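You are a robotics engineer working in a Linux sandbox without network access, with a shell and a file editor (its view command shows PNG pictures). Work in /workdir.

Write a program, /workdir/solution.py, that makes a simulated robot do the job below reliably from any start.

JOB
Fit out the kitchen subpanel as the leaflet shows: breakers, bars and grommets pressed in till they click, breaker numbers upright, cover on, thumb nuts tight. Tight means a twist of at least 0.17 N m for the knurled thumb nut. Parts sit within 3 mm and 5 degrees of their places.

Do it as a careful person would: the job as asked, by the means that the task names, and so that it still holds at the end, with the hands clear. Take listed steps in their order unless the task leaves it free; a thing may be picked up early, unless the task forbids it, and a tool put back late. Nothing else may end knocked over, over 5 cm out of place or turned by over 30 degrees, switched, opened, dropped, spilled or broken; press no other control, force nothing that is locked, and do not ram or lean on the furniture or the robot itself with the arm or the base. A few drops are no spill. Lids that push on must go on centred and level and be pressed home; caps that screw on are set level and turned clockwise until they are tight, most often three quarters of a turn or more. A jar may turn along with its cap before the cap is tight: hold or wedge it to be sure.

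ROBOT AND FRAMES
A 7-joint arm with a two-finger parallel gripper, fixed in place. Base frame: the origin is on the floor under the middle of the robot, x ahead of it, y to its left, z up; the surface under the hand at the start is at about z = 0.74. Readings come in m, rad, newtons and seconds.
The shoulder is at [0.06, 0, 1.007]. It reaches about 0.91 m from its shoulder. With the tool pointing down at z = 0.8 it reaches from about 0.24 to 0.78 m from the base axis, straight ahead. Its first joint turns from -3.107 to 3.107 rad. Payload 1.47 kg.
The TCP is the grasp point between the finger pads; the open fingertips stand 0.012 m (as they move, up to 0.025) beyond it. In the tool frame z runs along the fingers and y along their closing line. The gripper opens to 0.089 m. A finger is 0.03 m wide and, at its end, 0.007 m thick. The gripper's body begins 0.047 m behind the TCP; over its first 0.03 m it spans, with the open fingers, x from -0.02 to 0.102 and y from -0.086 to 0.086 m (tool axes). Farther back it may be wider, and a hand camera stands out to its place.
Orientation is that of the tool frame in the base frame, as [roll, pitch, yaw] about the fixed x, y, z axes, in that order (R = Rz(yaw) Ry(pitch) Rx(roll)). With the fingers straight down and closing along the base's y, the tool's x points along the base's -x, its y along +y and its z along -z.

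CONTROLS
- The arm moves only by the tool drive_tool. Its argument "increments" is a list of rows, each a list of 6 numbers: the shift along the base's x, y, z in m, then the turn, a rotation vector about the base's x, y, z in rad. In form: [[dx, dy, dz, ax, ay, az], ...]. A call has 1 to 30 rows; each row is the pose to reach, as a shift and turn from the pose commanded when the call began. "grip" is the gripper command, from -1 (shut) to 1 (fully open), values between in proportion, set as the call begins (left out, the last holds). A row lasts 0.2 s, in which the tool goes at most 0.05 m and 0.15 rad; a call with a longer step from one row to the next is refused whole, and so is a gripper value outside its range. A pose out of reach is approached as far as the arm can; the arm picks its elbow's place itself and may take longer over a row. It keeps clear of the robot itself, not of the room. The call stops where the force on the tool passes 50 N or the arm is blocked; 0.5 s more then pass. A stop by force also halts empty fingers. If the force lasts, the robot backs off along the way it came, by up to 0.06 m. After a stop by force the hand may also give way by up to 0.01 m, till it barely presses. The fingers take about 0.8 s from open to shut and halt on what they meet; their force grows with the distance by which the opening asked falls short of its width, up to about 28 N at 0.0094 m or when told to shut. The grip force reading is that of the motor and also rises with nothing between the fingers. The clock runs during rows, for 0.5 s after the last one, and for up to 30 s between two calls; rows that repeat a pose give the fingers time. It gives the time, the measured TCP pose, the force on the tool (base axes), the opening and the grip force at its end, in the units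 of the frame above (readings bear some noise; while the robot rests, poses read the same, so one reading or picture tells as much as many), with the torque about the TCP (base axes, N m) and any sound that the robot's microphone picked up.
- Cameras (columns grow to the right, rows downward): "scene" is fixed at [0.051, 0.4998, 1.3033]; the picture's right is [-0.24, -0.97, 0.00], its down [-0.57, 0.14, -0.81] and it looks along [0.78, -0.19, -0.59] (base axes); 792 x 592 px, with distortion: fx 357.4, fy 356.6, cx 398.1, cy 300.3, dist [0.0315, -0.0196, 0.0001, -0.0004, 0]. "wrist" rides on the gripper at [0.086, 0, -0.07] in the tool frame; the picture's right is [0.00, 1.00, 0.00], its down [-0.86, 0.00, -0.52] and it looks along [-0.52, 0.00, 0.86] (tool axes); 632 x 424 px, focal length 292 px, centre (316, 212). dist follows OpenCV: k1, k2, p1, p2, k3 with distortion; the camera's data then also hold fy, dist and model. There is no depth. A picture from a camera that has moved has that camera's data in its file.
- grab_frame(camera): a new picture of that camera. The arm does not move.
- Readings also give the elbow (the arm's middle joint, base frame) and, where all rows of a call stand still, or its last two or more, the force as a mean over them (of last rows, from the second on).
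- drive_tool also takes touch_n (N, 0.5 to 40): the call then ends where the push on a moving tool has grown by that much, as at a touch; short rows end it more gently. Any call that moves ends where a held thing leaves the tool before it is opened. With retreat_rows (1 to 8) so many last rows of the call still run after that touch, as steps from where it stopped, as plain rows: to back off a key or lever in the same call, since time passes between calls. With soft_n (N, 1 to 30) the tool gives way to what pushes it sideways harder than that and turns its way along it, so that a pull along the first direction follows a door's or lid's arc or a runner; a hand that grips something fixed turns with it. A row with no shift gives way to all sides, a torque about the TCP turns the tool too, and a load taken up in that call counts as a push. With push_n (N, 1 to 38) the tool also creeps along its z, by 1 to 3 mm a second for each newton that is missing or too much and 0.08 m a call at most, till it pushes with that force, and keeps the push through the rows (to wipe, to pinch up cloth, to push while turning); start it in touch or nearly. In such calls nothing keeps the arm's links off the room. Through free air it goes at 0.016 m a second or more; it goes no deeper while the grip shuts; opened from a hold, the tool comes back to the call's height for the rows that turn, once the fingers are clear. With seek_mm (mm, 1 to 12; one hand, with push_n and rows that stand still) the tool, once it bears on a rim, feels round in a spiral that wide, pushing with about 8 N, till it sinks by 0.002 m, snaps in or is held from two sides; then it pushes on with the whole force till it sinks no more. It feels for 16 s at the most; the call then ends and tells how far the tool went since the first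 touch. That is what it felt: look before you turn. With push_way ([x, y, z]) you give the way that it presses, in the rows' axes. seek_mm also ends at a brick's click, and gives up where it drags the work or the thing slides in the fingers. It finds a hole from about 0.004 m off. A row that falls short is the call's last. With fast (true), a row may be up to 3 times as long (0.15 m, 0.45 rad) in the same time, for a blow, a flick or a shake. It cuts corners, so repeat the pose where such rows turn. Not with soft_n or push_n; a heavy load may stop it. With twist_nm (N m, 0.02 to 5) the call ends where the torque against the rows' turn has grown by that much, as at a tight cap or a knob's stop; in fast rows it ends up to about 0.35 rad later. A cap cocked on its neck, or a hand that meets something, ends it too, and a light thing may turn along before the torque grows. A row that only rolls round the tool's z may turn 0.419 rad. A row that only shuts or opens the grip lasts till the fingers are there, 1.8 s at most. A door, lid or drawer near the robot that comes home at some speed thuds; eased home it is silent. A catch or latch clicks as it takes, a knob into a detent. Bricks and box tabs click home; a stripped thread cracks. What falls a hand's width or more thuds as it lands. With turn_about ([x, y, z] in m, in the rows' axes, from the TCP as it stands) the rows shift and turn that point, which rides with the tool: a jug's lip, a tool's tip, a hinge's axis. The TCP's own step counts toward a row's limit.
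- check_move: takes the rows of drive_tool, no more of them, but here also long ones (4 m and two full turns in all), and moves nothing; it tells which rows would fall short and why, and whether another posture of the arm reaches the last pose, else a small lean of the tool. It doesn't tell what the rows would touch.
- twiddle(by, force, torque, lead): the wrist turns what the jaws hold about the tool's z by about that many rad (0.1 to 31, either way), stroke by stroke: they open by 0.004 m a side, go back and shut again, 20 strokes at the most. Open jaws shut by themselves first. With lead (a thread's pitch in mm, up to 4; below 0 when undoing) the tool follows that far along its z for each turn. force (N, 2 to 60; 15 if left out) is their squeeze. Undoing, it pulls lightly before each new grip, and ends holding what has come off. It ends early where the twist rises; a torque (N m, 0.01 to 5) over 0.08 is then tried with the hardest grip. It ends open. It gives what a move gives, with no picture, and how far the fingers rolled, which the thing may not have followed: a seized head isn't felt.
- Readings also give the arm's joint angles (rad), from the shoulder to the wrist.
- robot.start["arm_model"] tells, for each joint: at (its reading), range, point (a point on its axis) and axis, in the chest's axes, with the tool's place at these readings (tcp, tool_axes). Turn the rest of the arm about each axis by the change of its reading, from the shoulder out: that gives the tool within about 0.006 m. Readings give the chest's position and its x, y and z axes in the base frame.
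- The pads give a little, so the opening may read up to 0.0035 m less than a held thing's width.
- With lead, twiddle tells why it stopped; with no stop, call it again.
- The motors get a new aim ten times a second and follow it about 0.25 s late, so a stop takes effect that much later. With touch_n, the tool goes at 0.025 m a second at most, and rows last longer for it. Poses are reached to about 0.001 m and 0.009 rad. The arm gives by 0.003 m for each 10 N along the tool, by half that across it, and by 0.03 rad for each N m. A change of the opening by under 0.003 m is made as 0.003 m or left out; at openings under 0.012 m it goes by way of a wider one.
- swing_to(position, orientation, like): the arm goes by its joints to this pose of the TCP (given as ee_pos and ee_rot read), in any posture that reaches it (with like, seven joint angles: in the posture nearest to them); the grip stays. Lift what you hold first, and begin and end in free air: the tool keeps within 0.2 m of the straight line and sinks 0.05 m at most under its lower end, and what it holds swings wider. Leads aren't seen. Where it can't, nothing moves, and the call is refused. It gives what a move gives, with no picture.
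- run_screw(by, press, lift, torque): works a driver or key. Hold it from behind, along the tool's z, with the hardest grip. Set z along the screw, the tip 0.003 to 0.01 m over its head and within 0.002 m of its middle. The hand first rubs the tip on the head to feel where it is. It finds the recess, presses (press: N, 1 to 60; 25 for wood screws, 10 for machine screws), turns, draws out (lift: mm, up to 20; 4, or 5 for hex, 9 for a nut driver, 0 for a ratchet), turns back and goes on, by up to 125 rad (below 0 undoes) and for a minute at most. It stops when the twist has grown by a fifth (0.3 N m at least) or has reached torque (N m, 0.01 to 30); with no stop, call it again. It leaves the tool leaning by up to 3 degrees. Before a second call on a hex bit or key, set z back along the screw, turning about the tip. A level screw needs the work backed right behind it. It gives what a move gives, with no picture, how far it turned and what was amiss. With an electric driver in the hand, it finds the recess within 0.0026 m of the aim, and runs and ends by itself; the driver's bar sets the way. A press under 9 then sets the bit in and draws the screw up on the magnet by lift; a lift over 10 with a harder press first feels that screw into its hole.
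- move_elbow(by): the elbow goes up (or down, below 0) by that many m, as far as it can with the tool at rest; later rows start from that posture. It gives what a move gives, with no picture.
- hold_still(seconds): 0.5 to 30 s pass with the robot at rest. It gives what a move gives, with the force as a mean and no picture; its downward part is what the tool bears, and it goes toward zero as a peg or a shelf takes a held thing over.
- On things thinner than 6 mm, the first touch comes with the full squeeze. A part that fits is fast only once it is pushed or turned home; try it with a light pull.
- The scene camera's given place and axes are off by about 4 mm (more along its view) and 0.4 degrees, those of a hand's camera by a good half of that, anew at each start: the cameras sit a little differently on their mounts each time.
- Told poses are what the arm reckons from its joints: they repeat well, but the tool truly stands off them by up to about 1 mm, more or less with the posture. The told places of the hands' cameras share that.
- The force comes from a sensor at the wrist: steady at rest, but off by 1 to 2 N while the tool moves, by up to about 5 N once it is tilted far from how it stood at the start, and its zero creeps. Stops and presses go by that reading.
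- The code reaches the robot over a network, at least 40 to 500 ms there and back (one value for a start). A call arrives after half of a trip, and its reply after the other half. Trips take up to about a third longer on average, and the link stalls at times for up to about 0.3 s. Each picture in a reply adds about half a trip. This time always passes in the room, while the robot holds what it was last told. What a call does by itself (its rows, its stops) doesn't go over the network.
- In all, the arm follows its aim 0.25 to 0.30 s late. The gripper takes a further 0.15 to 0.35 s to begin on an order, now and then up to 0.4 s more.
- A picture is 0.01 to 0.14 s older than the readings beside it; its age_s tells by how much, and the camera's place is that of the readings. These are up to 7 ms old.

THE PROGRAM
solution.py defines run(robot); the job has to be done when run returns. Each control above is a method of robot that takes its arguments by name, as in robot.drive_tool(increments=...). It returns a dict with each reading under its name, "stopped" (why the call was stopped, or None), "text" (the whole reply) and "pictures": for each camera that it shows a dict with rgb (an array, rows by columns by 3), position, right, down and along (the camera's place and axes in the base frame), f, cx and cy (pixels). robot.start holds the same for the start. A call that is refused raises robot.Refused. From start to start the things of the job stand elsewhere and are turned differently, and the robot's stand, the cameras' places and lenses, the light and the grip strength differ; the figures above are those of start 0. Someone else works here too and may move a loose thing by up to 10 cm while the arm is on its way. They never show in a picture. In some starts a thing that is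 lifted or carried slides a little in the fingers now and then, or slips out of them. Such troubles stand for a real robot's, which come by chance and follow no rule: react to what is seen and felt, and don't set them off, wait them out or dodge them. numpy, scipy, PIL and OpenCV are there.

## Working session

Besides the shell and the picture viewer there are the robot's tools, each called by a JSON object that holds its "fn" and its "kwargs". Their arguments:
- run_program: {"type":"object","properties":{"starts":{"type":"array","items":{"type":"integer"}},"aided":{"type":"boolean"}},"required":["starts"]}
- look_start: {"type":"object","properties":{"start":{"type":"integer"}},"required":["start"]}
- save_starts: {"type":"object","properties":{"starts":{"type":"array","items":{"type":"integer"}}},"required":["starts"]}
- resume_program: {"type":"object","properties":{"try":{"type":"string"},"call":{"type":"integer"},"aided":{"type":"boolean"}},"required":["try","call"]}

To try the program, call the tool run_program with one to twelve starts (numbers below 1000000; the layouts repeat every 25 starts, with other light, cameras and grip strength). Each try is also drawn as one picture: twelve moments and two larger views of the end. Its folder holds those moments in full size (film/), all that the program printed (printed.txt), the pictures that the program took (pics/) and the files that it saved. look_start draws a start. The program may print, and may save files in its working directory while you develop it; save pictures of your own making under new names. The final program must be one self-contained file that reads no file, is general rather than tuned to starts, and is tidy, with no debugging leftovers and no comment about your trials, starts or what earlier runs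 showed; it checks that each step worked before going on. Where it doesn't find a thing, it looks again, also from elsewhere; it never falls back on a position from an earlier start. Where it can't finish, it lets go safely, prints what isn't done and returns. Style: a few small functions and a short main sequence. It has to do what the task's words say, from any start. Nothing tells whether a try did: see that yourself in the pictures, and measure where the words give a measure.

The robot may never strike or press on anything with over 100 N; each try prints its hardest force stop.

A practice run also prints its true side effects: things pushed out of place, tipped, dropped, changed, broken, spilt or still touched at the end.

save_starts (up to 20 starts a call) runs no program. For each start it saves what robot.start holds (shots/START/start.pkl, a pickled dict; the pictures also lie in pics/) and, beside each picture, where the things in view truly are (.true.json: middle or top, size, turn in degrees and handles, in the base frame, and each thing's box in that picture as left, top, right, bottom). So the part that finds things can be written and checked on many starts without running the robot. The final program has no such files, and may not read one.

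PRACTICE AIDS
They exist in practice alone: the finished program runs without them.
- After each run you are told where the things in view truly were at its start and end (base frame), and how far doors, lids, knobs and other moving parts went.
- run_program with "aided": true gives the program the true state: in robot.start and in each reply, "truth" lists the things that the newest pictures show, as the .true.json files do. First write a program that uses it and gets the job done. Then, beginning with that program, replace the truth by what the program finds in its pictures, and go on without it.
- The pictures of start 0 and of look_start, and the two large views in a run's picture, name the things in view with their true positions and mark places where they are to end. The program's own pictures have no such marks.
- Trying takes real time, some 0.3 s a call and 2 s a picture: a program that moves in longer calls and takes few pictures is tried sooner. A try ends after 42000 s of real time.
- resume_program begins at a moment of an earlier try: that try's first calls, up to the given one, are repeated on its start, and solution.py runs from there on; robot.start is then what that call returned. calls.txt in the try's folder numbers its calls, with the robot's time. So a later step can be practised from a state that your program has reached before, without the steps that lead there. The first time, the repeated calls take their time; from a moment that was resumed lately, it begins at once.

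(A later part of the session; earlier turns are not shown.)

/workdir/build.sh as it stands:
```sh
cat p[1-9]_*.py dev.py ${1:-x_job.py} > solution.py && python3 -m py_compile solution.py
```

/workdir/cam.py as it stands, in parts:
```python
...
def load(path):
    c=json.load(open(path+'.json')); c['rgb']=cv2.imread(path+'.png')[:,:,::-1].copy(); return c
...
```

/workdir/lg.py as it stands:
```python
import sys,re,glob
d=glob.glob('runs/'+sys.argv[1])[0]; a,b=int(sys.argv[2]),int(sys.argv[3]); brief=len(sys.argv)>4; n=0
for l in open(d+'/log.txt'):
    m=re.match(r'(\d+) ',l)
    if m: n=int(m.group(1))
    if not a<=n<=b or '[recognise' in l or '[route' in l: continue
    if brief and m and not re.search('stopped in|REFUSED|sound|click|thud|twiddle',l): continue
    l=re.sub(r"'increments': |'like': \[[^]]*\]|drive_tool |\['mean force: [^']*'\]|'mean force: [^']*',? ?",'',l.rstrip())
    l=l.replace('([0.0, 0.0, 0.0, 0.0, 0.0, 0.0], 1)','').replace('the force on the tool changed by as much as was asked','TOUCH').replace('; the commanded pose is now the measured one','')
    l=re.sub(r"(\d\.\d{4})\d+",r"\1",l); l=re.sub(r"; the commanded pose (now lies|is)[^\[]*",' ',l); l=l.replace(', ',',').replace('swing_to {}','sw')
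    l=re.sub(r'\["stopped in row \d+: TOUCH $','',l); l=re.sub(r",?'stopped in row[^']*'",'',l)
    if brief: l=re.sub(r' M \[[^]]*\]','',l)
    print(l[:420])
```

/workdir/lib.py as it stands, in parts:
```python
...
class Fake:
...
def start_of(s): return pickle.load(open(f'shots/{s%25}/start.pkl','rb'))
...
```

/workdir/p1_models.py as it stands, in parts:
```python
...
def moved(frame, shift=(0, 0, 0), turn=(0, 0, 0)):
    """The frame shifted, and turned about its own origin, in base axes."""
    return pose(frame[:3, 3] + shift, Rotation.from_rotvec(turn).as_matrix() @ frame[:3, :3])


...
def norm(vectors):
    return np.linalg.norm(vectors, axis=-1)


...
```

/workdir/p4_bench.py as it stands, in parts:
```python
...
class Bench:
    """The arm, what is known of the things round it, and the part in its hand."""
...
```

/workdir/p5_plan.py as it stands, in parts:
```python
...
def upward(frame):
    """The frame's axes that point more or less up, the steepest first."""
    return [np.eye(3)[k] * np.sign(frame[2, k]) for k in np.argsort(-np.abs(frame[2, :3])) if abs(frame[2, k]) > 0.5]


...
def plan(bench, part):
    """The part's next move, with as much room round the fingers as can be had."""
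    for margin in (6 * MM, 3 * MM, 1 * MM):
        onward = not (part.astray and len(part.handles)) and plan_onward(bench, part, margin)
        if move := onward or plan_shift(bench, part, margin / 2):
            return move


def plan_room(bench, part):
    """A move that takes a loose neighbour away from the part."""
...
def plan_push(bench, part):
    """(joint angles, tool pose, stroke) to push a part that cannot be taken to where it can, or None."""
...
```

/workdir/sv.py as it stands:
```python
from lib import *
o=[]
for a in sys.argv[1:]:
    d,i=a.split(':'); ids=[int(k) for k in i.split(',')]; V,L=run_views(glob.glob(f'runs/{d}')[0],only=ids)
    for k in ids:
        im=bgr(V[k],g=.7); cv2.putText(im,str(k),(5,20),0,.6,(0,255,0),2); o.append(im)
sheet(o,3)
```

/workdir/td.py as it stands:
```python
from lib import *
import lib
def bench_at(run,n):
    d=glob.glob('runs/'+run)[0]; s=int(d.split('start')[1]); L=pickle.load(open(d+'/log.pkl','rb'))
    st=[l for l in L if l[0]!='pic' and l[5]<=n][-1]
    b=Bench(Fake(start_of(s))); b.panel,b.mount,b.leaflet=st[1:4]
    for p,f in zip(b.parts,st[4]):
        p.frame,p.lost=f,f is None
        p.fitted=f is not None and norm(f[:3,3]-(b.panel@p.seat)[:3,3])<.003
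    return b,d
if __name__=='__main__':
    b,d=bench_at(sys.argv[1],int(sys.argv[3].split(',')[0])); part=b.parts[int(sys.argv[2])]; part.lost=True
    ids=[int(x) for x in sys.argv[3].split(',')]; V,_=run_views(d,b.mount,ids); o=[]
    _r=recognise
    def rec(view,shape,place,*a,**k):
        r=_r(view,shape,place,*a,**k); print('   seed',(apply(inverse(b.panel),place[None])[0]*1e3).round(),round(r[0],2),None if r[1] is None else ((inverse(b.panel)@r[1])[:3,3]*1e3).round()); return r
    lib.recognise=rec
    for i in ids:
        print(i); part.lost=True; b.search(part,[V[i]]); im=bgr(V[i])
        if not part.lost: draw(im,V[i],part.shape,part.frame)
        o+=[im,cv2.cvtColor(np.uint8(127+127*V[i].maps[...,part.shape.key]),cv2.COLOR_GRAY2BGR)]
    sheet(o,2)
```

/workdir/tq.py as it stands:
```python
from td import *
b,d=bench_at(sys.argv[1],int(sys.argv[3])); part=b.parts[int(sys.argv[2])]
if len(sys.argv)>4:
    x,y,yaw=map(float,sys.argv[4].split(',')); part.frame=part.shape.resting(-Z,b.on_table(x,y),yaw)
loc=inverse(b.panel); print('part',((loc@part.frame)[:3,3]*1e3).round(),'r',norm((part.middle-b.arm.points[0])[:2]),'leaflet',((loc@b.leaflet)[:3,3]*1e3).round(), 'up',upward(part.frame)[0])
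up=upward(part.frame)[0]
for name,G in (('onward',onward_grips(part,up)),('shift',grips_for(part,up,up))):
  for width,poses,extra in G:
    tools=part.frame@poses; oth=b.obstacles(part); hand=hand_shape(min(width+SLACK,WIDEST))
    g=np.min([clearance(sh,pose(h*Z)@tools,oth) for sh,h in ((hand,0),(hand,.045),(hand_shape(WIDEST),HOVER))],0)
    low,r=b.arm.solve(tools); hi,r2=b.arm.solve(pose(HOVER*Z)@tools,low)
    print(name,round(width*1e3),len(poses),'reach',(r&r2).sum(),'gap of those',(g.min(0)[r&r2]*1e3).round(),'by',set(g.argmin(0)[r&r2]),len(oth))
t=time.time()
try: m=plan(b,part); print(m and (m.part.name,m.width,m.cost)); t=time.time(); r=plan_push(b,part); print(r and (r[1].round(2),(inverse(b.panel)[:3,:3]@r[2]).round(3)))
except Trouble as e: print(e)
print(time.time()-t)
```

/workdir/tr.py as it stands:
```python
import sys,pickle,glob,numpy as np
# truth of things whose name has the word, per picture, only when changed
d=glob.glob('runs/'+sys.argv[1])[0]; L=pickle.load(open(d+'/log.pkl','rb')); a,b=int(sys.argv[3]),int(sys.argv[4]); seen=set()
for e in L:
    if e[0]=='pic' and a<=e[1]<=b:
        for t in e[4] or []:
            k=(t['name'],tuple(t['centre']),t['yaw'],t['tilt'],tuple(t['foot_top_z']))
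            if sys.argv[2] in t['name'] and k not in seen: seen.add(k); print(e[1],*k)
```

```bash
cd /workdir && sed -i 's/part.lost=True; b.search(part,\[V\[i\]\]); im/part.lost=True; print(b.take_stock([V[i]]).get(part)); im/' td.py && time python3 td.py 014_start22 1 66,72
cat > tp.py <<'E'
from lib import *
S=pickle.load(open('v/states.pkl','rb'))
for s in map(int,sys.argv[1:]):
    panel,leaf,fr=S[s]; b=Bench(Fake(start_of(s))); b.panel,b.leaflet=panel,leaf
    for p,f in zip(b.parts,fr): p.frame=f; p.lost=f is None
    o=[]; t0=time.process_time(); n=0
    for p in b.parts:
        if p.frame is None: continue
        txt=p.name[:2]+p.name.split()[-1][:2]+':'
        for k in range(5):
            n+=1
            m=plan(b,p)
            if m is None:
                r=plan_push(b,p)
                if r: txt+='PUSH'; p.frame=moved(p.frame,r[2]*(1-.005/norm(r[2]))); continue
                try: m=plan_room(b,p); txt+='ROOM'
                except Trouble: txt+='FAIL'; p.frame=b.panel@p.seat; break
            T=m.part.frame@m.grip; lean=np.degrees(np.arccos(np.clip(-T[2,2],-1,1)))*np.sign(T[2,0]+1e-6)
            txt+='F' if m.final else 's' if upward(m.goal)[0]@m.up>.5 else 't'
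            txt+=f"{m.cost:.0f}"
            m.part.frame=m.goal
            if m.final: p.fitted=True; break
        o.append(txt)
    print(s,f'{time.process_time()-t0:.0f}s',n,' '.join(o))
E
python3 ts.py runs/012_start3 runs/012_start6 runs/013_start10 runs/013_start15 runs/013_start16 runs/013_start17 runs/014_start19 runs/014_start21 runs/014_start23 2>&1 | cut -c1-260
```

```text
66
   seed [-364.   44.    0.] 0.58 [-362.   37.    0.]
0.577697932692123
72
   seed [-364.   48.    0.] 0.61 [-363.   36.    0.]
0.6129929015373725
3 6s 0.7403 grbre:0.77/1 lebre:0.66/1 blbre:0.75/1 ribre:0.83/1 yebre:0.79/1 whbar:0.79/1 grbar:0.78/2 legro:0.76/2 rigro:0.74/2 cocov:0.81/1 lenut:0.77/1 rinut:0.75/1 
6 7s 0.74 grbre:0.71/1 lebre:0.77/0 blbre:0.70/1 ribre:0.70/1 yebre:0.73/1 whbar:0.73/1 grbar:0.58/0 legro:0.78/1 rigro:0.72/0 cocov:0.78/1 lenut:0.69/1 rinut:0.71/1 (array([-7.,  9.]), 1)
10 7s 0.7402 grbre:0.75/2 lebre:0.73/1 blbre:0.80/1 ribre:0.73/0 yebre:0.68/1 whbar:0.82/1 grbar:0.80/1 legro:0.82/2 rigro:0.78/1 cocov:0.78/1 lenut:0.78/1 rinut:0.73/1 (array([ 4., -2.]), 0)
15 13s 0.7396 grbre:0.69/1 lebre:0.72/1 blbre:0.67/1 ribre:0.70/1 yebre:0.62/1 whbar:0.72/1 grbar:0.70/1 legro:0.68/1 rigro:0.65/1 cocov:0.74/1 lenut:0.66/1 rinut:0.65/1 (array([2., 0.]), 0)
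16 8s 0.7406 grbre:0.75/1 lebre:0.66/1 blbre:0.74/1 ribre:0.54/1 yebre:0.59/1 whbar:0.74/2 grbar:0.70/1 legro:0.71/1 rigro:0.72/2 cocov:0.78/1 lenut:0.67/2 rinut:0.72/2 
17 10s 0.7412 grbre:0.79/1 lebre:0.71/1 blbre:0.79/1 ribre:0.69/1 yebre:0.51/1 whbar:0.81/1 grbar:0.77/1 legro:0.74/1 rigro:0.77/1 cocov:0.80/1 lenut:0.73/1 rinut:0.71/1 
19 7s 0.7404 grbre:0.76/1 lebre:0.74/1 blbre:0.70/0 ribre:0.63/1 yebre:0.78/1 whbar:0.78/1 grbar:0.77/1 legro:0.70/1 rigro:0.74/1 cocov:0.78/1 lenut:0.73/1 rinut:0.71/1 
21 11s 0.7391 grbre:0.78/2 lebre:0.61/2 blbre:0.78/2 ribre:0.51/2 yebre:0.76/2 whbar:0.78/2 grbar:0.73/1 legro:0.67/2 rigro:0.74/1 cocov:0.79/1 lenut:0.69/2 rinut:0.67/2 
23 8s 0.7406 grbre:0.70/2 lebre:0.68/2 blbre:0.72/2 ribre:0.58/2 yebre:0.62/3 whbar:0.73/1 grbar:0.73/2 legro:0.74/2 rigro:0.68/2 cocov:0.77/1 lenut:0.68/2 rinut:0.73/2 (array([1., 1.]), 0)
real	0m1.585s
user	0m2.157s
sys	0m0.096s
```

```bash
cd /workdir && time python3 tp.py 3 6 10 15 16 17 18 19 20 21 22 23 2>&1 | cut -c1-260
```

```text
3 2s 21 grbr:F1 lebr:F1 blbr:t3F1 ribr:t2F1 yebr:t3F1 whba:PUSHs2t2F1 grba:t3F1 legr:t2F1 rigr:t2F1 coco:F2 lenu:F1 rinu:F1
6 4s 24 grbr:F1 lebr:s1t2F1 blbr:t2F1 ribr:t3F1 yebr:t2F1 whba:s2t2F1 grba:F1 legr:s1t2F1 rigr:t2F1 coco:F2 lenu:s6F1 rinu:s3F0
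10 5s 28 grbr:s1F1 lebr:s1t2F1 blbr:t3F1 ribr:s2t2F1 yebr:s1t2F1 whba:s2t2F1 grba:s2t3F1 legr:t3F1 rigr:t3F1 coco:F2 lenu:s1F1 rinu:s3F1
15 4s 26 grbr:F1 lebr:s2t2F1 blbr:t3F1 ribr:s2t2F1 yebr:s2t2F1 whba:t3F1 grba:s1t2F1 legr:s2t2F1 rigr:t2F1 coco:F2 lenu:F1 rinu:s3F1
16 3s 23 grbr:F1 lebr:s2t2F1 blbr:t3F1 ribr:t3F1 yebr:F1 whba:t3F1 grba:t3F1 legr:s3t2F1 rigr:s2t2F1 coco:F2 lenu:F1 rinu:s2F0
17 2s 22 grbr:F1 lebr:t3F1 blbr:s1t2F1 ribr:F1 yebr:t2F1 whba:t3F1 grba:s1t2F1 legr:t2F1 rigr:t2F1 coco:F2 lenu:F2 rinu:s3F1
18 4s 28 grbr:s1F1 lebr:s2t2F1 blbr:s1t2F1 ribr:t3F1 yebr:s1t2F1 whba:s1t2F1 grba:s1t3F1 legr:t3F1 rigr:s2t2F1 coco:F2 lenu:F1 rinu:s3F1
19 4s 25 grbr:F1 lebr:s2t2F1 blbr:t3F1 ribr:t4F1 yebr:t4F1 whba:t2F1 grba:s1t2F1 legr:s2t2F1 rigr:t2F1 coco:F2 lenu:s1F1 rinu:s3F1
20 4s 23 grbr:F1 lebr:t2F1 blbr:t2F1 ribr:s1t2F1 yebr:t2F1 whba:t2F1 grba:t2F1 legr:t2F1 rigr:s1t2F1 coco:F2 lenu:s1F1 rinu:F1
21 4s 24 grbr:F1 lebr:F1 blbr:t3F1 ribr:t4F1 yebr:t2F1 whba:PUSHs1t2F1 grba:s1t2F1 legr:t4F1 rigr:s2t2F1 coco:F2 lenu:s3F1 rinu:F1
22 5s 24 grbr:F0 lebr:t3F0 blbr:s1t2F1 ribr:s1t2F0 yebr:F1 whba:s1t2F1 legr:s2t2F1 rigr:s1t2F1 coco:F2 lenu:s3F1 rinu:s3F1
23 3s 22 grbr:s2F1 lebr:t3F1 blbr:s2t2F1 ribr:F1 yebr:F1 whba:t3F1 grba:s1t2F1 legr:s2t2F1 rigr:t2F1 coco:F2 lenu:F2 rinu:F1
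real	0m44.386s
user	0m44.492s
sys	0m0.088s
```

```bash
cd /workdir && sh build.sh
```

```text
(no output)
```

{"fn": "run_program", "kwargs": {"starts": [27,34,24,28,46,25,29,30,32,33,36,37], "aided": true}}

```text
start 27: the program ran to its end; ended at 1134 s after 429 calls; force stops 0; side effects: none; picture: runs/015_start27/film.png
truly, at the start (base frame, m): steel panel cover middle [0.427, 0.047, 0.764], turned -84.0 degrees; grey double breaker middle [0.577, 0.573, 0.771], turned -168.0 degrees; red breaker middle [0.353, 0.665, 0.752], turned 0.0 degrees; blue breaker middle [0.423, 0.567, 0.752], turned -126.0 degrees; red breaker middle [0.623, 0.32, 0.771], turned -176.0 degrees; yellow breaker middle [0.351, 0.448, 0.752], turned 148.0 degrees; white neutral bar middle [0.569, 0.118, 0.755], turned -90.0 degrees; green ground bar middle [0.724, -0.056, 0.747], turned 62.0 degrees; cable grommet middle [0.637, 0.189, 0.748], turned -109.0 degrees; cable grommet middle [0.732, 0.092, 0.748], turned -7.0 degrees; knurled thumb nut middle [0.55, 0.491, 0.748], turned -39.0 degrees; knurled thumb nut middle [0.51, 0.562, 0.748], turned -34.0 degrees
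truly, at the end (base frame, m): steel panel cover middle [0.491, 0.306, 0.814], turned -90.0 degrees; grey double breaker middle [0.515, 0.361, 0.793], turned -90.0 degrees; red breaker middle [0.515, 0.319, 0.793], turned -90.0 degrees; blue breaker middle [0.515, 0.291, 0.793], turned -90.0 degrees; red breaker middle [0.515, 0.263, 0.793], turned -90.0 degrees; yellow breaker middle [0.515, 0.235, 0.793], turned -90.0 degrees; cable grommet middle [0.402, 0.25, 0.788], turned -90.0 degrees; cable grommet middle [0.402, 0.36, 0.788], turned 90.0 degrees; knurled thumb nut middle [0.445, 0.203, 0.813], turned -118.0 degrees; knurled thumb nut middle [0.445, 0.407, 0.813], turned -32.0 degrees; subpanel leaflet middle [0.786, 0.365, 0.873], turned -86.0 degrees
NOT DONE []

start 34: the program ran to its end; ended at 1605 s after 574 calls; force stops 0; side effects: none; picture: runs/015_start34/film.png
truly, at the start (base frame, m): steel panel cover middle [0.528, 0.076, 0.764], turned -40.0 degrees; grey double breaker middle [0.307, 0.725, 0.771], turned -126.0 degrees; red breaker middle [0.15, 0.346, 0.752], turned 166.0 degrees; blue breaker middle [0.243, 0.494, 0.752], turned 140.0 degrees; red breaker middle [0.059, 0.403, 0.752], turned 78.0 degrees; yellow breaker middle [0.155, 0.541, 0.752], turned -142.0 degrees; white neutral bar middle [0.674, 0.283, 0.747], turned 128.0 degrees; green ground bar middle [0.744, 0.213, 0.747], turned 5.0 degrees; cable grommet middle [0.289, 0.208, 0.748], turned 172.0 degrees; cable grommet middle [0.494, 0.373, 0.748], turned 55.0 degrees; knurled thumb nut middle [0.194, 0.602, 0.748], turned 3.0 degrees; knurled thumb nut middle [0.092, 0.483, 0.748], turned -134.0 degrees; subpanel leaflet middle [0.529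, 0.544, 0.873], turned -42.0 degrees
truly, at the end (base frame, m): steel panel cover middle [0.343, 0.35, 0.814], turned -45.0 degrees; grey double breaker middle [0.307, 0.725, 0.771], turned -126.0 degrees; red breaker middle [0.39, 0.338, 0.793], turned -45.0 degrees; blue breaker middle [0.371, 0.358, 0.793], turned -45.0 degrees; red breaker middle [0.351, 0.378, 0.793], turned -45.0 degrees; yellow breaker middle [0.41, 0.318, 0.793], turned -45.0 degrees; cable grommet middle [0.319, 0.249, 0.788], turned -45.0 degrees; cable grommet middle [0.241, 0.326, 0.788], turned -45.0 degrees; knurled thumb nut middle [0.383, 0.246, 0.813], turned 37.0 degrees; knurled thumb nut middle [0.239, 0.39, 0.813], turned -108.0 degrees; subpanel leaflet middle [0.529, 0.544, 0.873], turned -42.0 degrees
grey breaker: there is no way to take it
grey breaker: there is no way to take it
grey breaker: there is no way to take it
grey breaker: there is no way to take it
grey breaker: there is no way to take it
grey breaker: there is no way to take it
grey breaker: there is no way to take it
grey breaker: there is no way to take it
grey breaker: there is no way to take it
grey breaker: there is no way to take it
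grey breaker: there is no way to take it
grey breaker: there is no way to take it
grey breaker: there is no way to take it
grey breaker: there is no way to take it
the grey breaker could not be fitted
left red breaker: the grip missed
left red breaker: it slipped out of the fingers
yellow breaker: it does not go into its place
NOT DONE ['grey breaker']

start 24: the program ran to its end; ended at 1772 s after 799 calls; force stops 0; side effects: none; picture: runs/015_start24/film.png
truly, at the start (base frame, m): steel panel cover middle [0.435, -0.083, 0.764], turned -90.0 degrees; grey double breaker middle [0.555, 0.473, 0.771], turned -23.0 degrees; red breaker middle [0.694, 0.497, 0.752], turned 24.0 degrees; blue breaker middle [0.353, 0.386, 0.752], turned -137.0 degrees; red breaker middle [0.517, 0.39, 0.771], turned -107.0 degrees; yellow breaker middle [0.341, 0.498, 0.752], turned -44.0 degrees; white neutral bar middle [0.604, -0.198, 0.747], turned 110.0 degrees; green ground bar middle [0.648, -0.086, 0.747], turned 4.0 degrees; cable grommet middle [0.562, -0.016, 0.748], turned -15.0 degrees; cable grommet middle [0.572, -0.071, 0.748], turned 11.0 degrees; knurled thumb nut middle [0.37, 0.123, 0.748], turned 116.0 degrees; knurled thumb nut middle [0.437, 0.392, 0.748], turned 143.0 degrees; chrome bell cover middle [0.49, -0.3, 0.758], turned -90.0 degrees; chrome bell cover middle [0.4, -0.3, 0.758], turned -90.0 degrees; brass bonnet nut middle [0.48, -0.375, 0.747], turned -90.0 degrees; brass bonnet nut middle [0.4, -0.375, 0.747], turned -90.0 degrees
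truly, at the end (base frame, m): steel panel cover middle [0.49, 0.204, 0.814], turned -90.0 degrees; grey double breaker middle [0.515, 0.261, 0.793], turned -90.0 degrees; red breaker middle [0.515, 0.219, 0.793], turned -90.0 degrees; blue breaker middle [0.515, 0.191, 0.793], turned -90.0 degrees; red breaker middle [0.515, 0.163, 0.793], turned -90.0 degrees; yellow breaker middle [0.515, 0.135, 0.793], turned -90.0 degrees; cable grommet middle [0.402, 0.15, 0.788], turned -90.0 degrees; cable grommet middle [0.402, 0.26, 0.788], turned -90.0 degrees; knurled thumb nut middle [0.4, 0.465, 0.752], turned -121.0 degrees; knurled thumb nut middle [0.445, 0.307, 0.813], turned 97.0 degrees; leveler foot middle [0.596, 0.8, 0.759], turned -90.0 degrees; subpanel leaflet middle [0.756, 0.218, 0.873], turned -87.0 degrees; leveler foot middle [0.682, 0.8, 0.759], turned -90.0 degrees
blue breaker: it slipped out of the fingers
blue breaker: it slipped out of the fingers
blue breaker: it slipped out of the fingers
yellow breaker: it slipped out of the fingers
right grommet: it slipped out of the fingers
right grommet: it slipped out of the fingers
right grommet: it slipped out of the fingers
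right grommet: it slipped out of the fingers
right nut: it slipped out of the fingers
right nut: it is not where it was
right nut: it is not where it was
right nut: it is not where it was
right nut: it is not where it was
right nut: it is not where it was
right nut: it is not where it was
right nut: it is not where it was
right nut: it is not where it was
right nut: it is not where it was
right nut: it is not where it was
right nut: it is not where it was
the right nut could not be fitted
NOT DONE ['right nut']

start 28: the program ran to its end; ended at 1011 s after 365 calls; force stops 0; side effects: none; picture: runs/015_start28/film.png
truly, at the start (base frame, m): steel panel cover middle [0.437, 0.178, 0.764], turned -45.0 degrees; grey double breaker middle [0.202, 0.67, 0.771], turned -65.0 degrees; red breaker middle [0.131, 0.568, 0.752], turned -135.0 degrees; blue breaker middle [0.065, 0.716, 0.752], turned 59.0 degrees; red breaker middle [0.211, 0.295, 0.771], turned 61.0 degrees; yellow breaker middle [-0.019, 0.534, 0.752], turned -52.0 degrees; white neutral bar middle [0.669, 0.434, 0.747], turned -45.0 degrees; green ground bar middle [0.536, 0.274, 0.747], turned 152.0 degrees; cable grommet middle [0.625, 0.345, 0.748], turned 48.0 degrees; cable grommet middle [0.644, 0.245, 0.748], turned -124.0 degrees; knurled thumb nut middle [0.457, 0.337, 0.748], turned -170.0 degrees; knurled thumb nut middle [0.074, 0.508, 0.748], turned -117.0 degrees
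truly, at the end (base frame, m): steel panel cover middle [0.272, 0.421, 0.814], turned -45.0 degrees; grey double breaker middle [0.25, 0.478, 0.793], turned -45.0 degrees; red breaker middle [0.28, 0.448, 0.793], turned -45.0 degrees; blue breaker middle [0.3, 0.429, 0.793], turned -45.0 degrees; red breaker middle [0.32, 0.409, 0.793], turned -45.0 degrees; yellow breaker middle [0.339, 0.389, 0.793], turned -45.0 degrees; cable grommet middle [0.171, 0.397, 0.788], turned 135.0 degrees; cable grommet middle [0.248, 0.319, 0.788], turned -45.0 degrees; knurled thumb nut middle [0.168, 0.461, 0.813], turned -54.0 degrees; knurled thumb nut middle [0.312, 0.317, 0.813], turned 163.0 degrees; subpanel leaflet middle [0.476, 0.648, 0.873], turned -48.0 degrees
NOT DONE []

start 46: the program ran to its end; ended at 1484 s after 621 calls; force stops 0; side effects: none; picture: runs/015_start46/film.png
truly, at the start (base frame, m): steel panel cover middle [0.472, 0.214, 0.764], turned -45.0 degrees; grey double breaker middle [0.166, 0.691, 0.771], turned -129.0 degrees; red breaker middle [0.379, 0.57, 0.771], turned 38.0 degrees; blue breaker middle [-0.008, 0.611, 0.752], turned 8.0 degrees; red breaker middle [0.071, 0.481, 0.752], turned 128.0 degrees; yellow breaker middle [0.141, 0.561, 0.752], turned -68.0 degrees; white neutral bar middle [0.732, 0.395, 0.747], turned 122.0 degrees; green ground bar middle [0.606, 0.331, 0.747], turned -137.0 degrees; cable grommet middle [0.488, 0.383, 0.748], turned 41.0 degrees; cable grommet middle [0.483, 0.503, 0.748], turned -145.0 degrees; knurled thumb nut middle [0.229, 0.622, 0.748], turned -74.0 degrees; knurled thumb nut middle [0.311, 0.81, 0.748], turned -101.0 degrees; subpanel leaflet middle [0.553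, 0.617, 0.873], turned -45.0 degrees
truly, at the end (base frame, m): steel panel cover middle [0.308, 0.456, 0.814], turned -45.0 degrees; grey double breaker middle [0.286, 0.513, 0.793], turned -45.0 degrees; red breaker middle [0.315, 0.484, 0.793], turned -45.0 degrees; blue breaker middle [0.335, 0.464, 0.793], turned -45.0 degrees; red breaker middle [0.355, 0.444, 0.793], turned -45.0 degrees; yellow breaker middle [0.375, 0.424, 0.793], turned -45.0 degrees; cable grommet middle [0.206, 0.432, 0.788], turned 135.0 degrees; cable grommet middle [0.284, 0.355, 0.788], turned 135.0 degrees; knurled thumb nut middle [0.348, 0.352, 0.813], turned -15.0 degrees; knurled thumb nut middle [0.204, 0.496, 0.813], turned -67.0 degrees; subpanel leaflet middle [0.553, 0.617, 0.873], turned -45.0 degrees
blue breaker: it slipped out of the fingers
yellow breaker: it slipped out of the fingers
green bar: the grip missed
left grommet: it does not go into its place
right grommet: it slipped out of the fingers
NOT DONE []

start 25: the program ran to its end; ended at 1256 s after 496 calls; force stops 0; side effects: none; picture: runs/015_start25/film.png
truly, at the start (base frame, m): steel panel cover middle [0.485, -0.133, 0.764], turned -90.0 degrees; grey double breaker middle [0.689, 0.384, 0.771], turned -6.0 degrees; red breaker middle [0.406, 0.348, 0.752], turned -85.0 degrees; blue breaker middle [0.417, 0.452, 0.752], turned -162.0 degrees; red breaker middle [0.587, 0.517, 0.752], turned -135.0 degrees; yellow breaker middle [0.527, 0.354, 0.752], turned -38.0 degrees; white neutral bar middle [0.684, -0.007, 0.747], turned 167.0 degrees; green ground bar middle [0.76, -0.155, 0.747], turned 50.0 degrees; cable grommet middle [0.668, -0.155, 0.748], turned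 61.0 degrees; cable grommet middle [0.612, -0.017, 0.748], turned -110.0 degrees; knurled thumb nut middle [0.776, 0.419, 0.748], turned 120.0 degrees; knurled thumb nut middle [0.529, 0.438, 0.748], turned 94.0 degrees; chrome bell cover middle [0.45, -0.35, 0.758], turned -90.0 degrees; chrome bell cover middle [0.54, -0.35, 0.758], turned -90.0 degrees; brass bonnet nut middle [0.45, -0.425, 0.747], turned -90.0 degrees; brass bonnet nut middle [0.53, -0.425, 0.747], turned -90.0 degrees
truly, at the end (base frame, m): steel panel cover middle [0.539, 0.155, 0.814], turned -90.0 degrees; grey double breaker middle [0.565, 0.211, 0.793], turned -90.0 degrees; red breaker middle [0.565, 0.113, 0.793], turned -90.0 degrees; blue breaker middle [0.565, 0.141, 0.793], turned -90.0 degrees; red breaker middle [0.565, 0.169, 0.793], turned -90.0 degrees; yellow breaker middle [0.565, 0.085, 0.793], turned -90.0 degrees; cable grommet middle [0.452, 0.21, 0.788], turned -90.0 degrees; cable grommet middle [0.452, 0.1, 0.788], turned 90.0 degrees; knurled thumb nut middle [0.495, 0.053, 0.813], turned 125.0 degrees; knurled thumb nut middle [0.495, 0.257, 0.813], turned -179.0 degrees; subpanel leaflet middle [0.85, 0.157, 0.873], turned -94.0 degrees
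NOT DONE []

start 29: the program ran to its end; ended at 1145 s after 428 calls; force stops 0; side effects: none; picture: runs/015_start29/film.png
truly, at the start (base frame, m): steel panel cover middle [0.535, -0.183, 0.764], turned -90.0 degrees; grey double breaker middle [0.603, 0.342, 0.771], turned 172.0 degrees; red breaker middle [0.464, 0.291, 0.752], turned 86.0 degrees; blue breaker middle [0.759, 0.42, 0.752], turned -6.0 degrees; red breaker middle [0.496, 0.43, 0.752], turned -177.0 degrees; yellow breaker middle [0.519, 0.358, 0.771], turned -93.0 degrees; white neutral bar middle [0.734, -0.343, 0.747], turned -66.0 degrees; green ground bar middle [0.739, -0.221, 0.747], turned 142.0 degrees; cable grommet middle [0.695, -0.118, 0.748], turned 100.0 degrees; cable grommet middle [0.661, -0.206, 0.748], turned 44.0 degrees; knurled thumb nut middle [0.737, 0.027, 0.748], turned 56.0 degrees; knurled thumb nut middle [0.678, 0.336, 0.748], turned -124.0 degrees
truly, at the end (base frame, m): steel panel cover middle [0.589, 0.105, 0.814], turned -90.0 degrees; grey double breaker middle [0.615, 0.161, 0.793], turned -91.0 degrees; red breaker middle [0.615, 0.063, 0.793], turned -90.0 degrees; blue breaker middle [0.615, 0.091, 0.793], turned -90.0 degrees; red breaker middle [0.615, 0.119, 0.793], turned -90.0 degrees; yellow breaker middle [0.615, 0.035, 0.793], turned -90.0 degrees; cable grommet middle [0.502, 0.05, 0.788], turned -90.0 degrees; cable grommet middle [0.502, 0.16, 0.788], turned 90.0 degrees; knurled thumb nut middle [0.545, 0.207, 0.813], turned -125.0 degrees; knurled thumb nut middle [0.545, 0.003, 0.813], turned -93.0 degrees; subpanel leaflet middle [0.877, 0.122, 0.873], turned -89.0 degrees
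NOT DONE []

start 30: the program ran to its end; ended at 1371 s after 599 calls; force stops 0; side effects: none; picture: runs/015_start30/film.png
truly, at the start (base frame, m): steel panel cover middle [0.508, 0.107, 0.764], turned -45.0 degrees; grey double breaker middle [0.185, 0.591, 0.771], turned 38.0 degrees; red breaker middle [0.258, 0.512, 0.752], turned -49.0 degrees; blue breaker middle [0.255, 0.755, 0.752], turned 31.0 degrees; red breaker middle [0.159, 0.45, 0.752], turned -59.0 degrees; yellow breaker middle [0.07, 0.496, 0.752], turned 122.0 degrees; white neutral bar middle [0.599, 0.277, 0.747], turned -63.0 degrees; green ground bar middle [0.274, 0.21, 0.747], turned -1.0 degrees; cable grommet middle [0.54, 0.347, 0.748], turned -32.0 degrees; cable grommet middle [0.741, 0.258, 0.748], turned 154.0 degrees; knurled thumb nut middle [0.24, 0.631, 0.748], turned -12.0 degrees; knurled thumb nut middle [0.243, 0.276, 0.748], turned 53.0 degrees; chrome bell cover middle [0.636, -0.071, 0.758], turned -45.0 degrees
truly, at the end (base frame, m): steel panel cover middle [0.343, 0.349, 0.814], turned -45.0 degrees; grey double breaker middle [0.321, 0.407, 0.793], turned -45.0 degrees; red breaker middle [0.351, 0.378, 0.793], turned -45.0 degrees; blue breaker middle [0.371, 0.358, 0.793], turned -45.0 degrees; red breaker middle [0.39, 0.338, 0.793], turned -45.0 degrees; cable grommet middle [0.319, 0.249, 0.788], turned 135.0 degrees; cable grommet middle [0.241, 0.326, 0.788], turned -45.0 degrees; knurled thumb nut middle [0.239, 0.39, 0.813], turned -3.0 degrees; knurled thumb nut middle [0.124, 0.554, 0.752], turned 120.0 degrees; leveler foot middle [0.058, 0.907, 0.759], turned -45.0 degrees; subpanel leaflet middle [0.522,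 0.565, 0.873], turned -46.0 degrees; leveler foot middle [0.119, 0.967, 0.759], turned -45.0 degrees
right red breaker: it slipped out of the fingers
right nut: it slipped out of the fingers
right nut: the grip missed
right nut: it is not where it was
right nut: it is not where it was
right nut: it is not where it was
right nut: it is not where it was
right nut: it is not where it was
right nut: it is not where it was
right nut: it is not where it was
right nut: it is not where it was
the right nut could not be fitted
NOT DONE ['right nut']

start 32: the program ran to its end; ended at 1168 s after 458 calls; force stops 0; side effects: none; picture: runs/015_start32/film.png
truly, at the start (base frame, m): steel panel cover middle [0.437, 0.249, 0.764], turned -45.0 degrees; grey double breaker middle [0.054, 0.785, 0.771], turned -152.0 degrees; red breaker middle [0.047, 0.524, 0.752], turned 154.0 degrees; blue breaker middle [-0.004, 0.619, 0.752], turned -93.0 degrees; red breaker middle [0.192, 0.809, 0.752], turned 38.0 degrees; yellow breaker middle [0.104, 0.434, 0.752], turned 60.0 degrees; white neutral bar middle [0.455, 0.414, 0.747], turned -48.0 degrees; green ground bar middle [0.596, 0.408, 0.747], turned -46.0 degrees; cable grommet middle [0.178, 0.394, 0.748], turned 126.0 degrees; cable grommet middle [0.64, 0.289, 0.748], turned 97.0 degrees; knurled thumb nut middle [0.084, 0.663, 0.748], turned 91.0 degrees; knurled thumb nut middle [0.198, 0.657, 0.748], turned -84.0 degrees
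truly, at the end (base frame, m): steel panel cover middle [0.272, 0.491, 0.814], turned -45.0 degrees; grey double breaker middle [0.25, 0.549, 0.793], turned -45.0 degrees; red breaker middle [0.32, 0.479, 0.793], turned -45.0 degrees; blue breaker middle [0.3, 0.499, 0.793], turned -45.0 degrees; red breaker middle [0.28, 0.519, 0.793], turned -45.0 degrees; yellow breaker middle [0.339, 0.46, 0.793], turned -45.0 degrees; cable grommet middle [0.248, 0.39, 0.788], turned -45.0 degrees; cable grommet middle [0.171, 0.468, 0.788], turned -45.0 degrees; knurled thumb nut middle [0.168, 0.532, 0.813], turned 38.0 degrees; knurled thumb nut middle [0.312, 0.388, 0.813], turned -16.0 degrees; subpanel leaflet middle [0.48, 0.678, 0.873], turned -42.0 degrees
NOT DONE []

start 33: the program ran to its end; ended at 1188 s after 481 calls; force stops 0; side effects: none; picture: runs/015_start33/film.png
truly, at the start (base frame, m): steel panel cover middle [0.385, -0.133, 0.764], turned -90.0 degrees; grey double breaker middle [0.34, 0.432, 0.771], turned 28.0 degrees; red breaker middle [0.552, 0.341, 0.752], turned 23.0 degrees; blue breaker middle [0.59, 0.455, 0.752], turned 139.0 degrees; red breaker middle [0.47, 0.506, 0.752], turned -34.0 degrees; yellow breaker middle [0.309, 0.301, 0.752], turned 148.0 degrees; white neutral bar middle [0.734, -0.15, 0.747], turned -89.0 degrees; green ground bar middle [0.521, -0.113, 0.747], turned 69.0 degrees; cable grommet middle [0.286, 0.026, 0.748], turned -16.0 degrees; cable grommet middle [0.594, -0.165, 0.748], turned 18.0 degrees; knurled thumb nut middle [0.575, 0.061, 0.748], turned -27.0 degrees; knurled thumb nut middle [0.463, 0.311, 0.748], turned -65.0 degrees; chrome bell cover middle [0.44, -0.35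, 0.758], turned -90.0 degrees; chrome bell cover middle [0.35, -0.35, 0.758], turned -90.0 degrees; ribbed spout collar middle [0.52, -0.415, 0.755], turned -90.0 degrees; brass bonnet nut middle [0.43, -0.425, 0.747], turned -90.0 degrees
truly, at the end (base frame, m): steel panel cover middle [0.44, 0.154, 0.814], turned -90.0 degrees; grey double breaker middle [0.465, 0.211, 0.793], turned -90.0 degrees; red breaker middle [0.465, 0.169, 0.793], turned -90.0 degrees; blue breaker middle [0.465, 0.141, 0.793], turned -90.0 degrees; red breaker middle [0.465, 0.113, 0.793], turned -90.0 degrees; yellow breaker middle [0.465, 0.085, 0.793], turned -90.0 degrees; cable grommet middle [0.352, 0.1, 0.788], turned 90.0 degrees; cable grommet middle [0.352, 0.21, 0.788], turned -90.0 degrees; knurled thumb nut middle [0.395, 0.257, 0.813], turned -17.0 degrees; knurled thumb nut middle [0.395, 0.053, 0.813], turned -168.0 degrees; subpanel leaflet middle [0.736, 0.132, 0.873], turned -92.0 degrees
left nut: it slipped out of the fingers
NOT DONE []

start 36: the program ran to its end; ended at 1138 s after 452 calls; force stops 0; side effects: none; picture: runs/015_start36/film.png
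truly, at the start (base frame, m): steel panel cover middle [0.437, 0.249, 0.764], turned -45.0 degrees; grey double breaker middle [0.155, 0.41, 0.771], turned -138.0 degrees; red breaker middle [0.019, 0.604, 0.752], turned 20.0 degrees; blue breaker middle [0.051, 0.774, 0.752], turned 64.0 degrees; red breaker middle [0.225, 0.688, 0.752], turned -54.0 degrees; yellow breaker middle [0.098, 0.679, 0.752], turned 93.0 degrees; white neutral bar middle [0.55, 0.368, 0.747], turned 44.0 degrees; green ground bar middle [0.485, 0.431, 0.747], turned -127.0 degrees; cable grommet middle [0.69, 0.415, 0.748], turned -48.0 degrees; cable grommet middle [0.407, 0.558, 0.748], turned -30.0 degrees; knurled thumb nut middle [0.311, 0.649, 0.748], turned 120.0 degrees; knurled thumb nut middle [0.214, 0.8, 0.748], turned 135.0 degrees; subpanel leaflet middle [0.487, 0.689, 0.873], turned -50.0 degrees
truly, at the end (base frame, m): steel panel cover middle [0.273, 0.492, 0.814], turned -45.0 degrees; grey double breaker middle [0.25, 0.549, 0.793], turned -45.0 degrees; red breaker middle [0.32, 0.479, 0.793], turned -45.0 degrees; blue breaker middle [0.3, 0.499, 0.793], turned -45.0 degrees; red breaker middle [0.28, 0.519, 0.793], turned -45.0 degrees; yellow breaker middle [0.339, 0.46, 0.793], turned -45.0 degrees; cable grommet middle [0.171, 0.468, 0.788], turned -45.0 degrees; cable grommet middle [0.248, 0.39, 0.788], turned -45.0 degrees; knurled thumb nut middle [0.168, 0.532, 0.813], turned -35.0 degrees; knurled thumb nut middle [0.312, 0.388, 0.813], turned 96.0 degrees; subpanel leaflet middle [0.487, 0.689, 0.873], turned -50.0 degrees
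grey breaker: something is in the way of the fingers
NOT DONE []

start 37: the program ran to its end; ended at 1117 s after 446 calls; force stops 0; side effects: none; picture: runs/015_start37/film.png
truly, at the start (base frame, m): steel panel cover middle [0.435, -0.083, 0.764], turned -90.0 degrees; grey double breaker middle [0.506, 0.423, 0.771], turned -97.0 degrees; red breaker middle [0.369, 0.37, 0.771], turned -105.0 degrees; blue breaker middle [0.405, 0.534, 0.752], turned -27.0 degrees; red breaker middle [0.353, 0.225, 0.752], turned -176.0 degrees; yellow breaker middle [0.388, 0.436, 0.752], turned 82.0 degrees; white neutral bar middle [0.688, -0.143, 0.747], turned -118.0 degrees; green ground bar middle [0.593, -0.021, 0.747], turned -68.0 degrees; cable grommet middle [0.619, 0.256, 0.748], turned -81.0 degrees; cable grommet middle [0.611, 0.165, 0.748], turned -96.0 degrees; knurled thumb nut middle [0.639, 0.483, 0.748], turned 110.0 degrees; knurled thumb nut middle [0.623, 0.352, 0.748], turned -76.0 degrees; chrome bell cover middle [0.49, -0.3, 0.758], turned -90.0 degrees; chrome bell cover middle [0.4, -0.3, 0.758], turned -90.0 degrees; brass bonnet nut middle [0.48, -0.375, 0.747], turned -90.0 degrees; brass bonnet nut middle [0.4, -0.375, 0.747], turned -90.0 degrees
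truly, at the end (base frame, m): steel panel cover middle [0.491, 0.205, 0.814], turned -90.0 degrees; grey double breaker middle [0.515, 0.261, 0.793], turned -90.0 degrees; red breaker middle [0.515, 0.163, 0.793], turned -90.0 degrees; blue breaker middle [0.515, 0.191, 0.793], turned -90.0 degrees; red breaker middle [0.515, 0.219, 0.793], turned -90.0 degrees; yellow breaker middle [0.515, 0.135, 0.793], turned -90.0 degrees; cable grommet middle [0.402, 0.15, 0.788], turned -90.0 degrees; cable grommet middle [0.402, 0.26, 0.788], turned -90.0 degrees; knurled thumb nut middle [0.445, 0.103, 0.813], turned 75.0 degrees; knurled thumb nut middle [0.445, 0.307, 0.813], turned 125.0 degrees; subpanel leaflet middle [0.769, 0.205, 0.873], turned -90.0 degrees
white bar: the grip missed
NOT DONE []
```

```bash
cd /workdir
for s in 24 30; do echo == $s; grep -n "TROUBLE right nut" runs/015_start$s/log.txt | head -3; python3 tr.py 015_start$s thumb 1 999 | tail -6; done; python3 tq.py 015_start34 0 20
```

```text
== 24
978:TROUBLE right nut it slipped out of the fingers
1021:TROUBLE right nut it is not where it was
1038:TROUBLE right nut it is not where it was
632 knurled thumb nut (0.445, 0.307, 0.813) 97.0 0 (0.805, 0.821)
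641 knurled thumb nut (0.62, -0.096, 0.828) 117.0 0 (0.82, 0.836)
647 knurled thumb nut (0.62, -0.095, 0.748) 117.0 0 (0.74, 0.756)
654 knurled thumb nut (0.612, -0.049, 0.748) -91.0 180 (0.74, 0.756)
670 knurled thumb nut (0.401, 0.464, 0.832) -121.0 90 (0.82, 0.845)
679 knurled thumb nut (0.4, 0.465, 0.752) -121.0 90 (0.74, 0.765)
== 30
681:TROUBLE right nut it slipped out of the fingers
717:TROUBLE right nut the grip missed
772:TROUBLE right nut it is not where it was
458 knurled thumb nut (0.149, 0.424, 0.748) 31.0 180 (0.74, 0.756)
467 knurled thumb nut (0.11, 0.456, 0.827) 105.0 180 (0.819, 0.835)
475 knurled thumb nut (0.109, 0.455, 0.748) 105.0 180 (0.74, 0.756)
490 knurled thumb nut (0.11, 0.456, 0.827) 120.0 180 (0.819, 0.835)
507 knurled thumb nut (0.124, 0.554, 0.834) 120.0 89 (0.821, 0.846)
516 knurled thumb nut (0.124, 0.554, 0.752) 120.0 90 (0.74, 0.765)
part [-290.  239.   -1.] r 0.7647261545763722 leaflet [ -4. 176.  -2.] up [0. 0. 1.]
onward 45 2 reach 0 gap of those [] by set() 14
shift 52 122 reach 0 gap of those [] by set() 14
shift 75 104 reach 28 gap of those [-15. -15. -17. -17. -14. -14. -16. -16. -17. -17. -14. -14. -18. -18.
 -18. -18. -18. -18. -16. -16. -17. -17. -19. -19. -17. -17. -21. -21.] by {np.int64(1)} 14
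shift 52 94 reach 0 gap of those [] by set() 14
shift 52 108 reach 0 gap of those [] by set() 14
shift 45 132 reach 28 gap of those [-15. -15. -14. -14. -16. -16. -15. -15.  -8.  -8. -16. -16.  -4.  -4.
  -7.  -7.  -4.  -4. -14. -14.  -4.  -4.  -4.  -4. -15. -15.  -4.  -4.] by {np.int64(1)} 14
None
None
2.5762102603912354
```

```bash
cd /workdir && python3 lg.py 015_start24 636 705 b | cut -c1-200 | head -60; python3 sv.py 015_start24:670,679,684 015_start30:507,516,521 2>&1 | tail -1; grep -h " pic" runs/015_start24/log.txt | tail -40 | tr '\n' ' '
```

```text
   gauge 0.61 [ 0.8  0.1  0.1  0.  -0.  -0. ] 0.62 [ 0.5  0.1  0.5  0.  -0.  -0. ]
642 {([-0.8,0.1,-89.9,-0.0,0.0,-0.0],12),'touch_n': 3} t 1423.7 [0.6075,-0.0955,0.7714] F [-0.1,0.8,0.1] w 0.0269 28.6  stopped in row 8: TOUCH 
   sight score 0.74
   [sight 0.1s] ('right nut',([300.2,129.9,0.0],[-180.0,-0.2,-0.0]))
MOVE right nut 27 0.4 True tilt 0
650 {([0.0,0.0,90.0,0.0,0.0,0.0],4)} t 1438.2 [0.6206,-0.0959,0.8592] F [0.3,0.9,-0.1] w 0.0 22.3  stopped in row 4: the held thing left the tool
TROUBLE right nut it slipped out of the fingers
   [search 0.1s] ('right nut',([254.8,121.8,-0.2],[-180.0,-0.2,-0.0]))
   sight score 0.67
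   [sight 0.1s] ('right nut',([254.0,121.5,15.8],[-0.0,0.2,180.0]))
   sight score 0.74
   [sight 0.1s] ('right nut',([254.0,121.9,15.8],[-0.0,0.2,180.0]))
MOVE right nut 27 3.0 False tilt -27
   gauge 0.64 [ 0.6 -0.   0.2 -0.   0.   0. ] 0.68 [-0.3 -0.   1.2 -0.   0.   0. ]
671 {([-0.8,0.4,-89.2,-0.0,0.0,0.0],12),'touch_n': 3} t 1475.6 [0.3795,0.4766,0.7667] F [-0.4,0.1,-0.3] w 0.0248 27.2  stopped in row 10: TOUCH 
   sight score 0.33
TROUBLE right nut it is not where it was
   [search 2.8s] ('right nut',None)
   sight score 0.3
TROUBLE right nut it is not where it was
   [search 2.9s] ('right nut',None)
   sight score 0.3
TROUBLE right nut it is not where it was
682 pic 684 pic 686 pic 691 pic 694 pic 696 pic 698 pic 703 pic 706 pic 708 pic 710 pic 715 pic 718 pic 720 pic 722 pic 727 pic 730 pic 732 pic 734 pic 739 pic 742 pic 744 pic 746 pic 751 pic 754 pic 756 pic 758 pic 763 pic 766 pic 768 pic 770 pic 775 pic 778 pic 780 pic 782 pic 787 pic 790 pic 792 pic 794 pic 799 pic 
```

```bash
cd /workdir && python3 sv.py 015_start24:670,679,682 015_start30:507,516,519 2>&1 | tail -1;  python3 lg.py 015_start30 500 560 b | cut -c1-200 | head -30
```

```text
   gauge 0.72 [ 0.  -0.6 -0.   0.   0.  -0. ] 0.71 [ 0.1 -0.5 -0.1  0.   0.  -0. ]
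508 {([0.3,-0.5,-90.0,-0.0,0.0,-0.0],12),'touch_n': 3} t 1148.3 [0.1047,0.5422,0.7673] F [-0.4,-0.6,1.1] w 0.0249 27.7  stopped in row 9: TOUCH 
   sight score 0.36
TROUBLE right nut it is not where it was
   [search 2.7s] ('right nut',([-301.2,-17.5,13.4],[179.7,-72.2,90.3]))
   sight score 0.34
TROUBLE right nut it is not where it was
   [search 2.7s] ('right nut',None)
   sight score 0.35
TROUBLE right nut it is not where it was
   [search 3.0s] ('right nut',([-300.8,-17.8,13.4],[179.7,-75.5,90.4]))
   sight score 0.37
TROUBLE right nut it is not where it was
   [search 2.4s] ('right nut',([-300.3,-18.2,13.4],[179.6,-77.6,90.4]))
```

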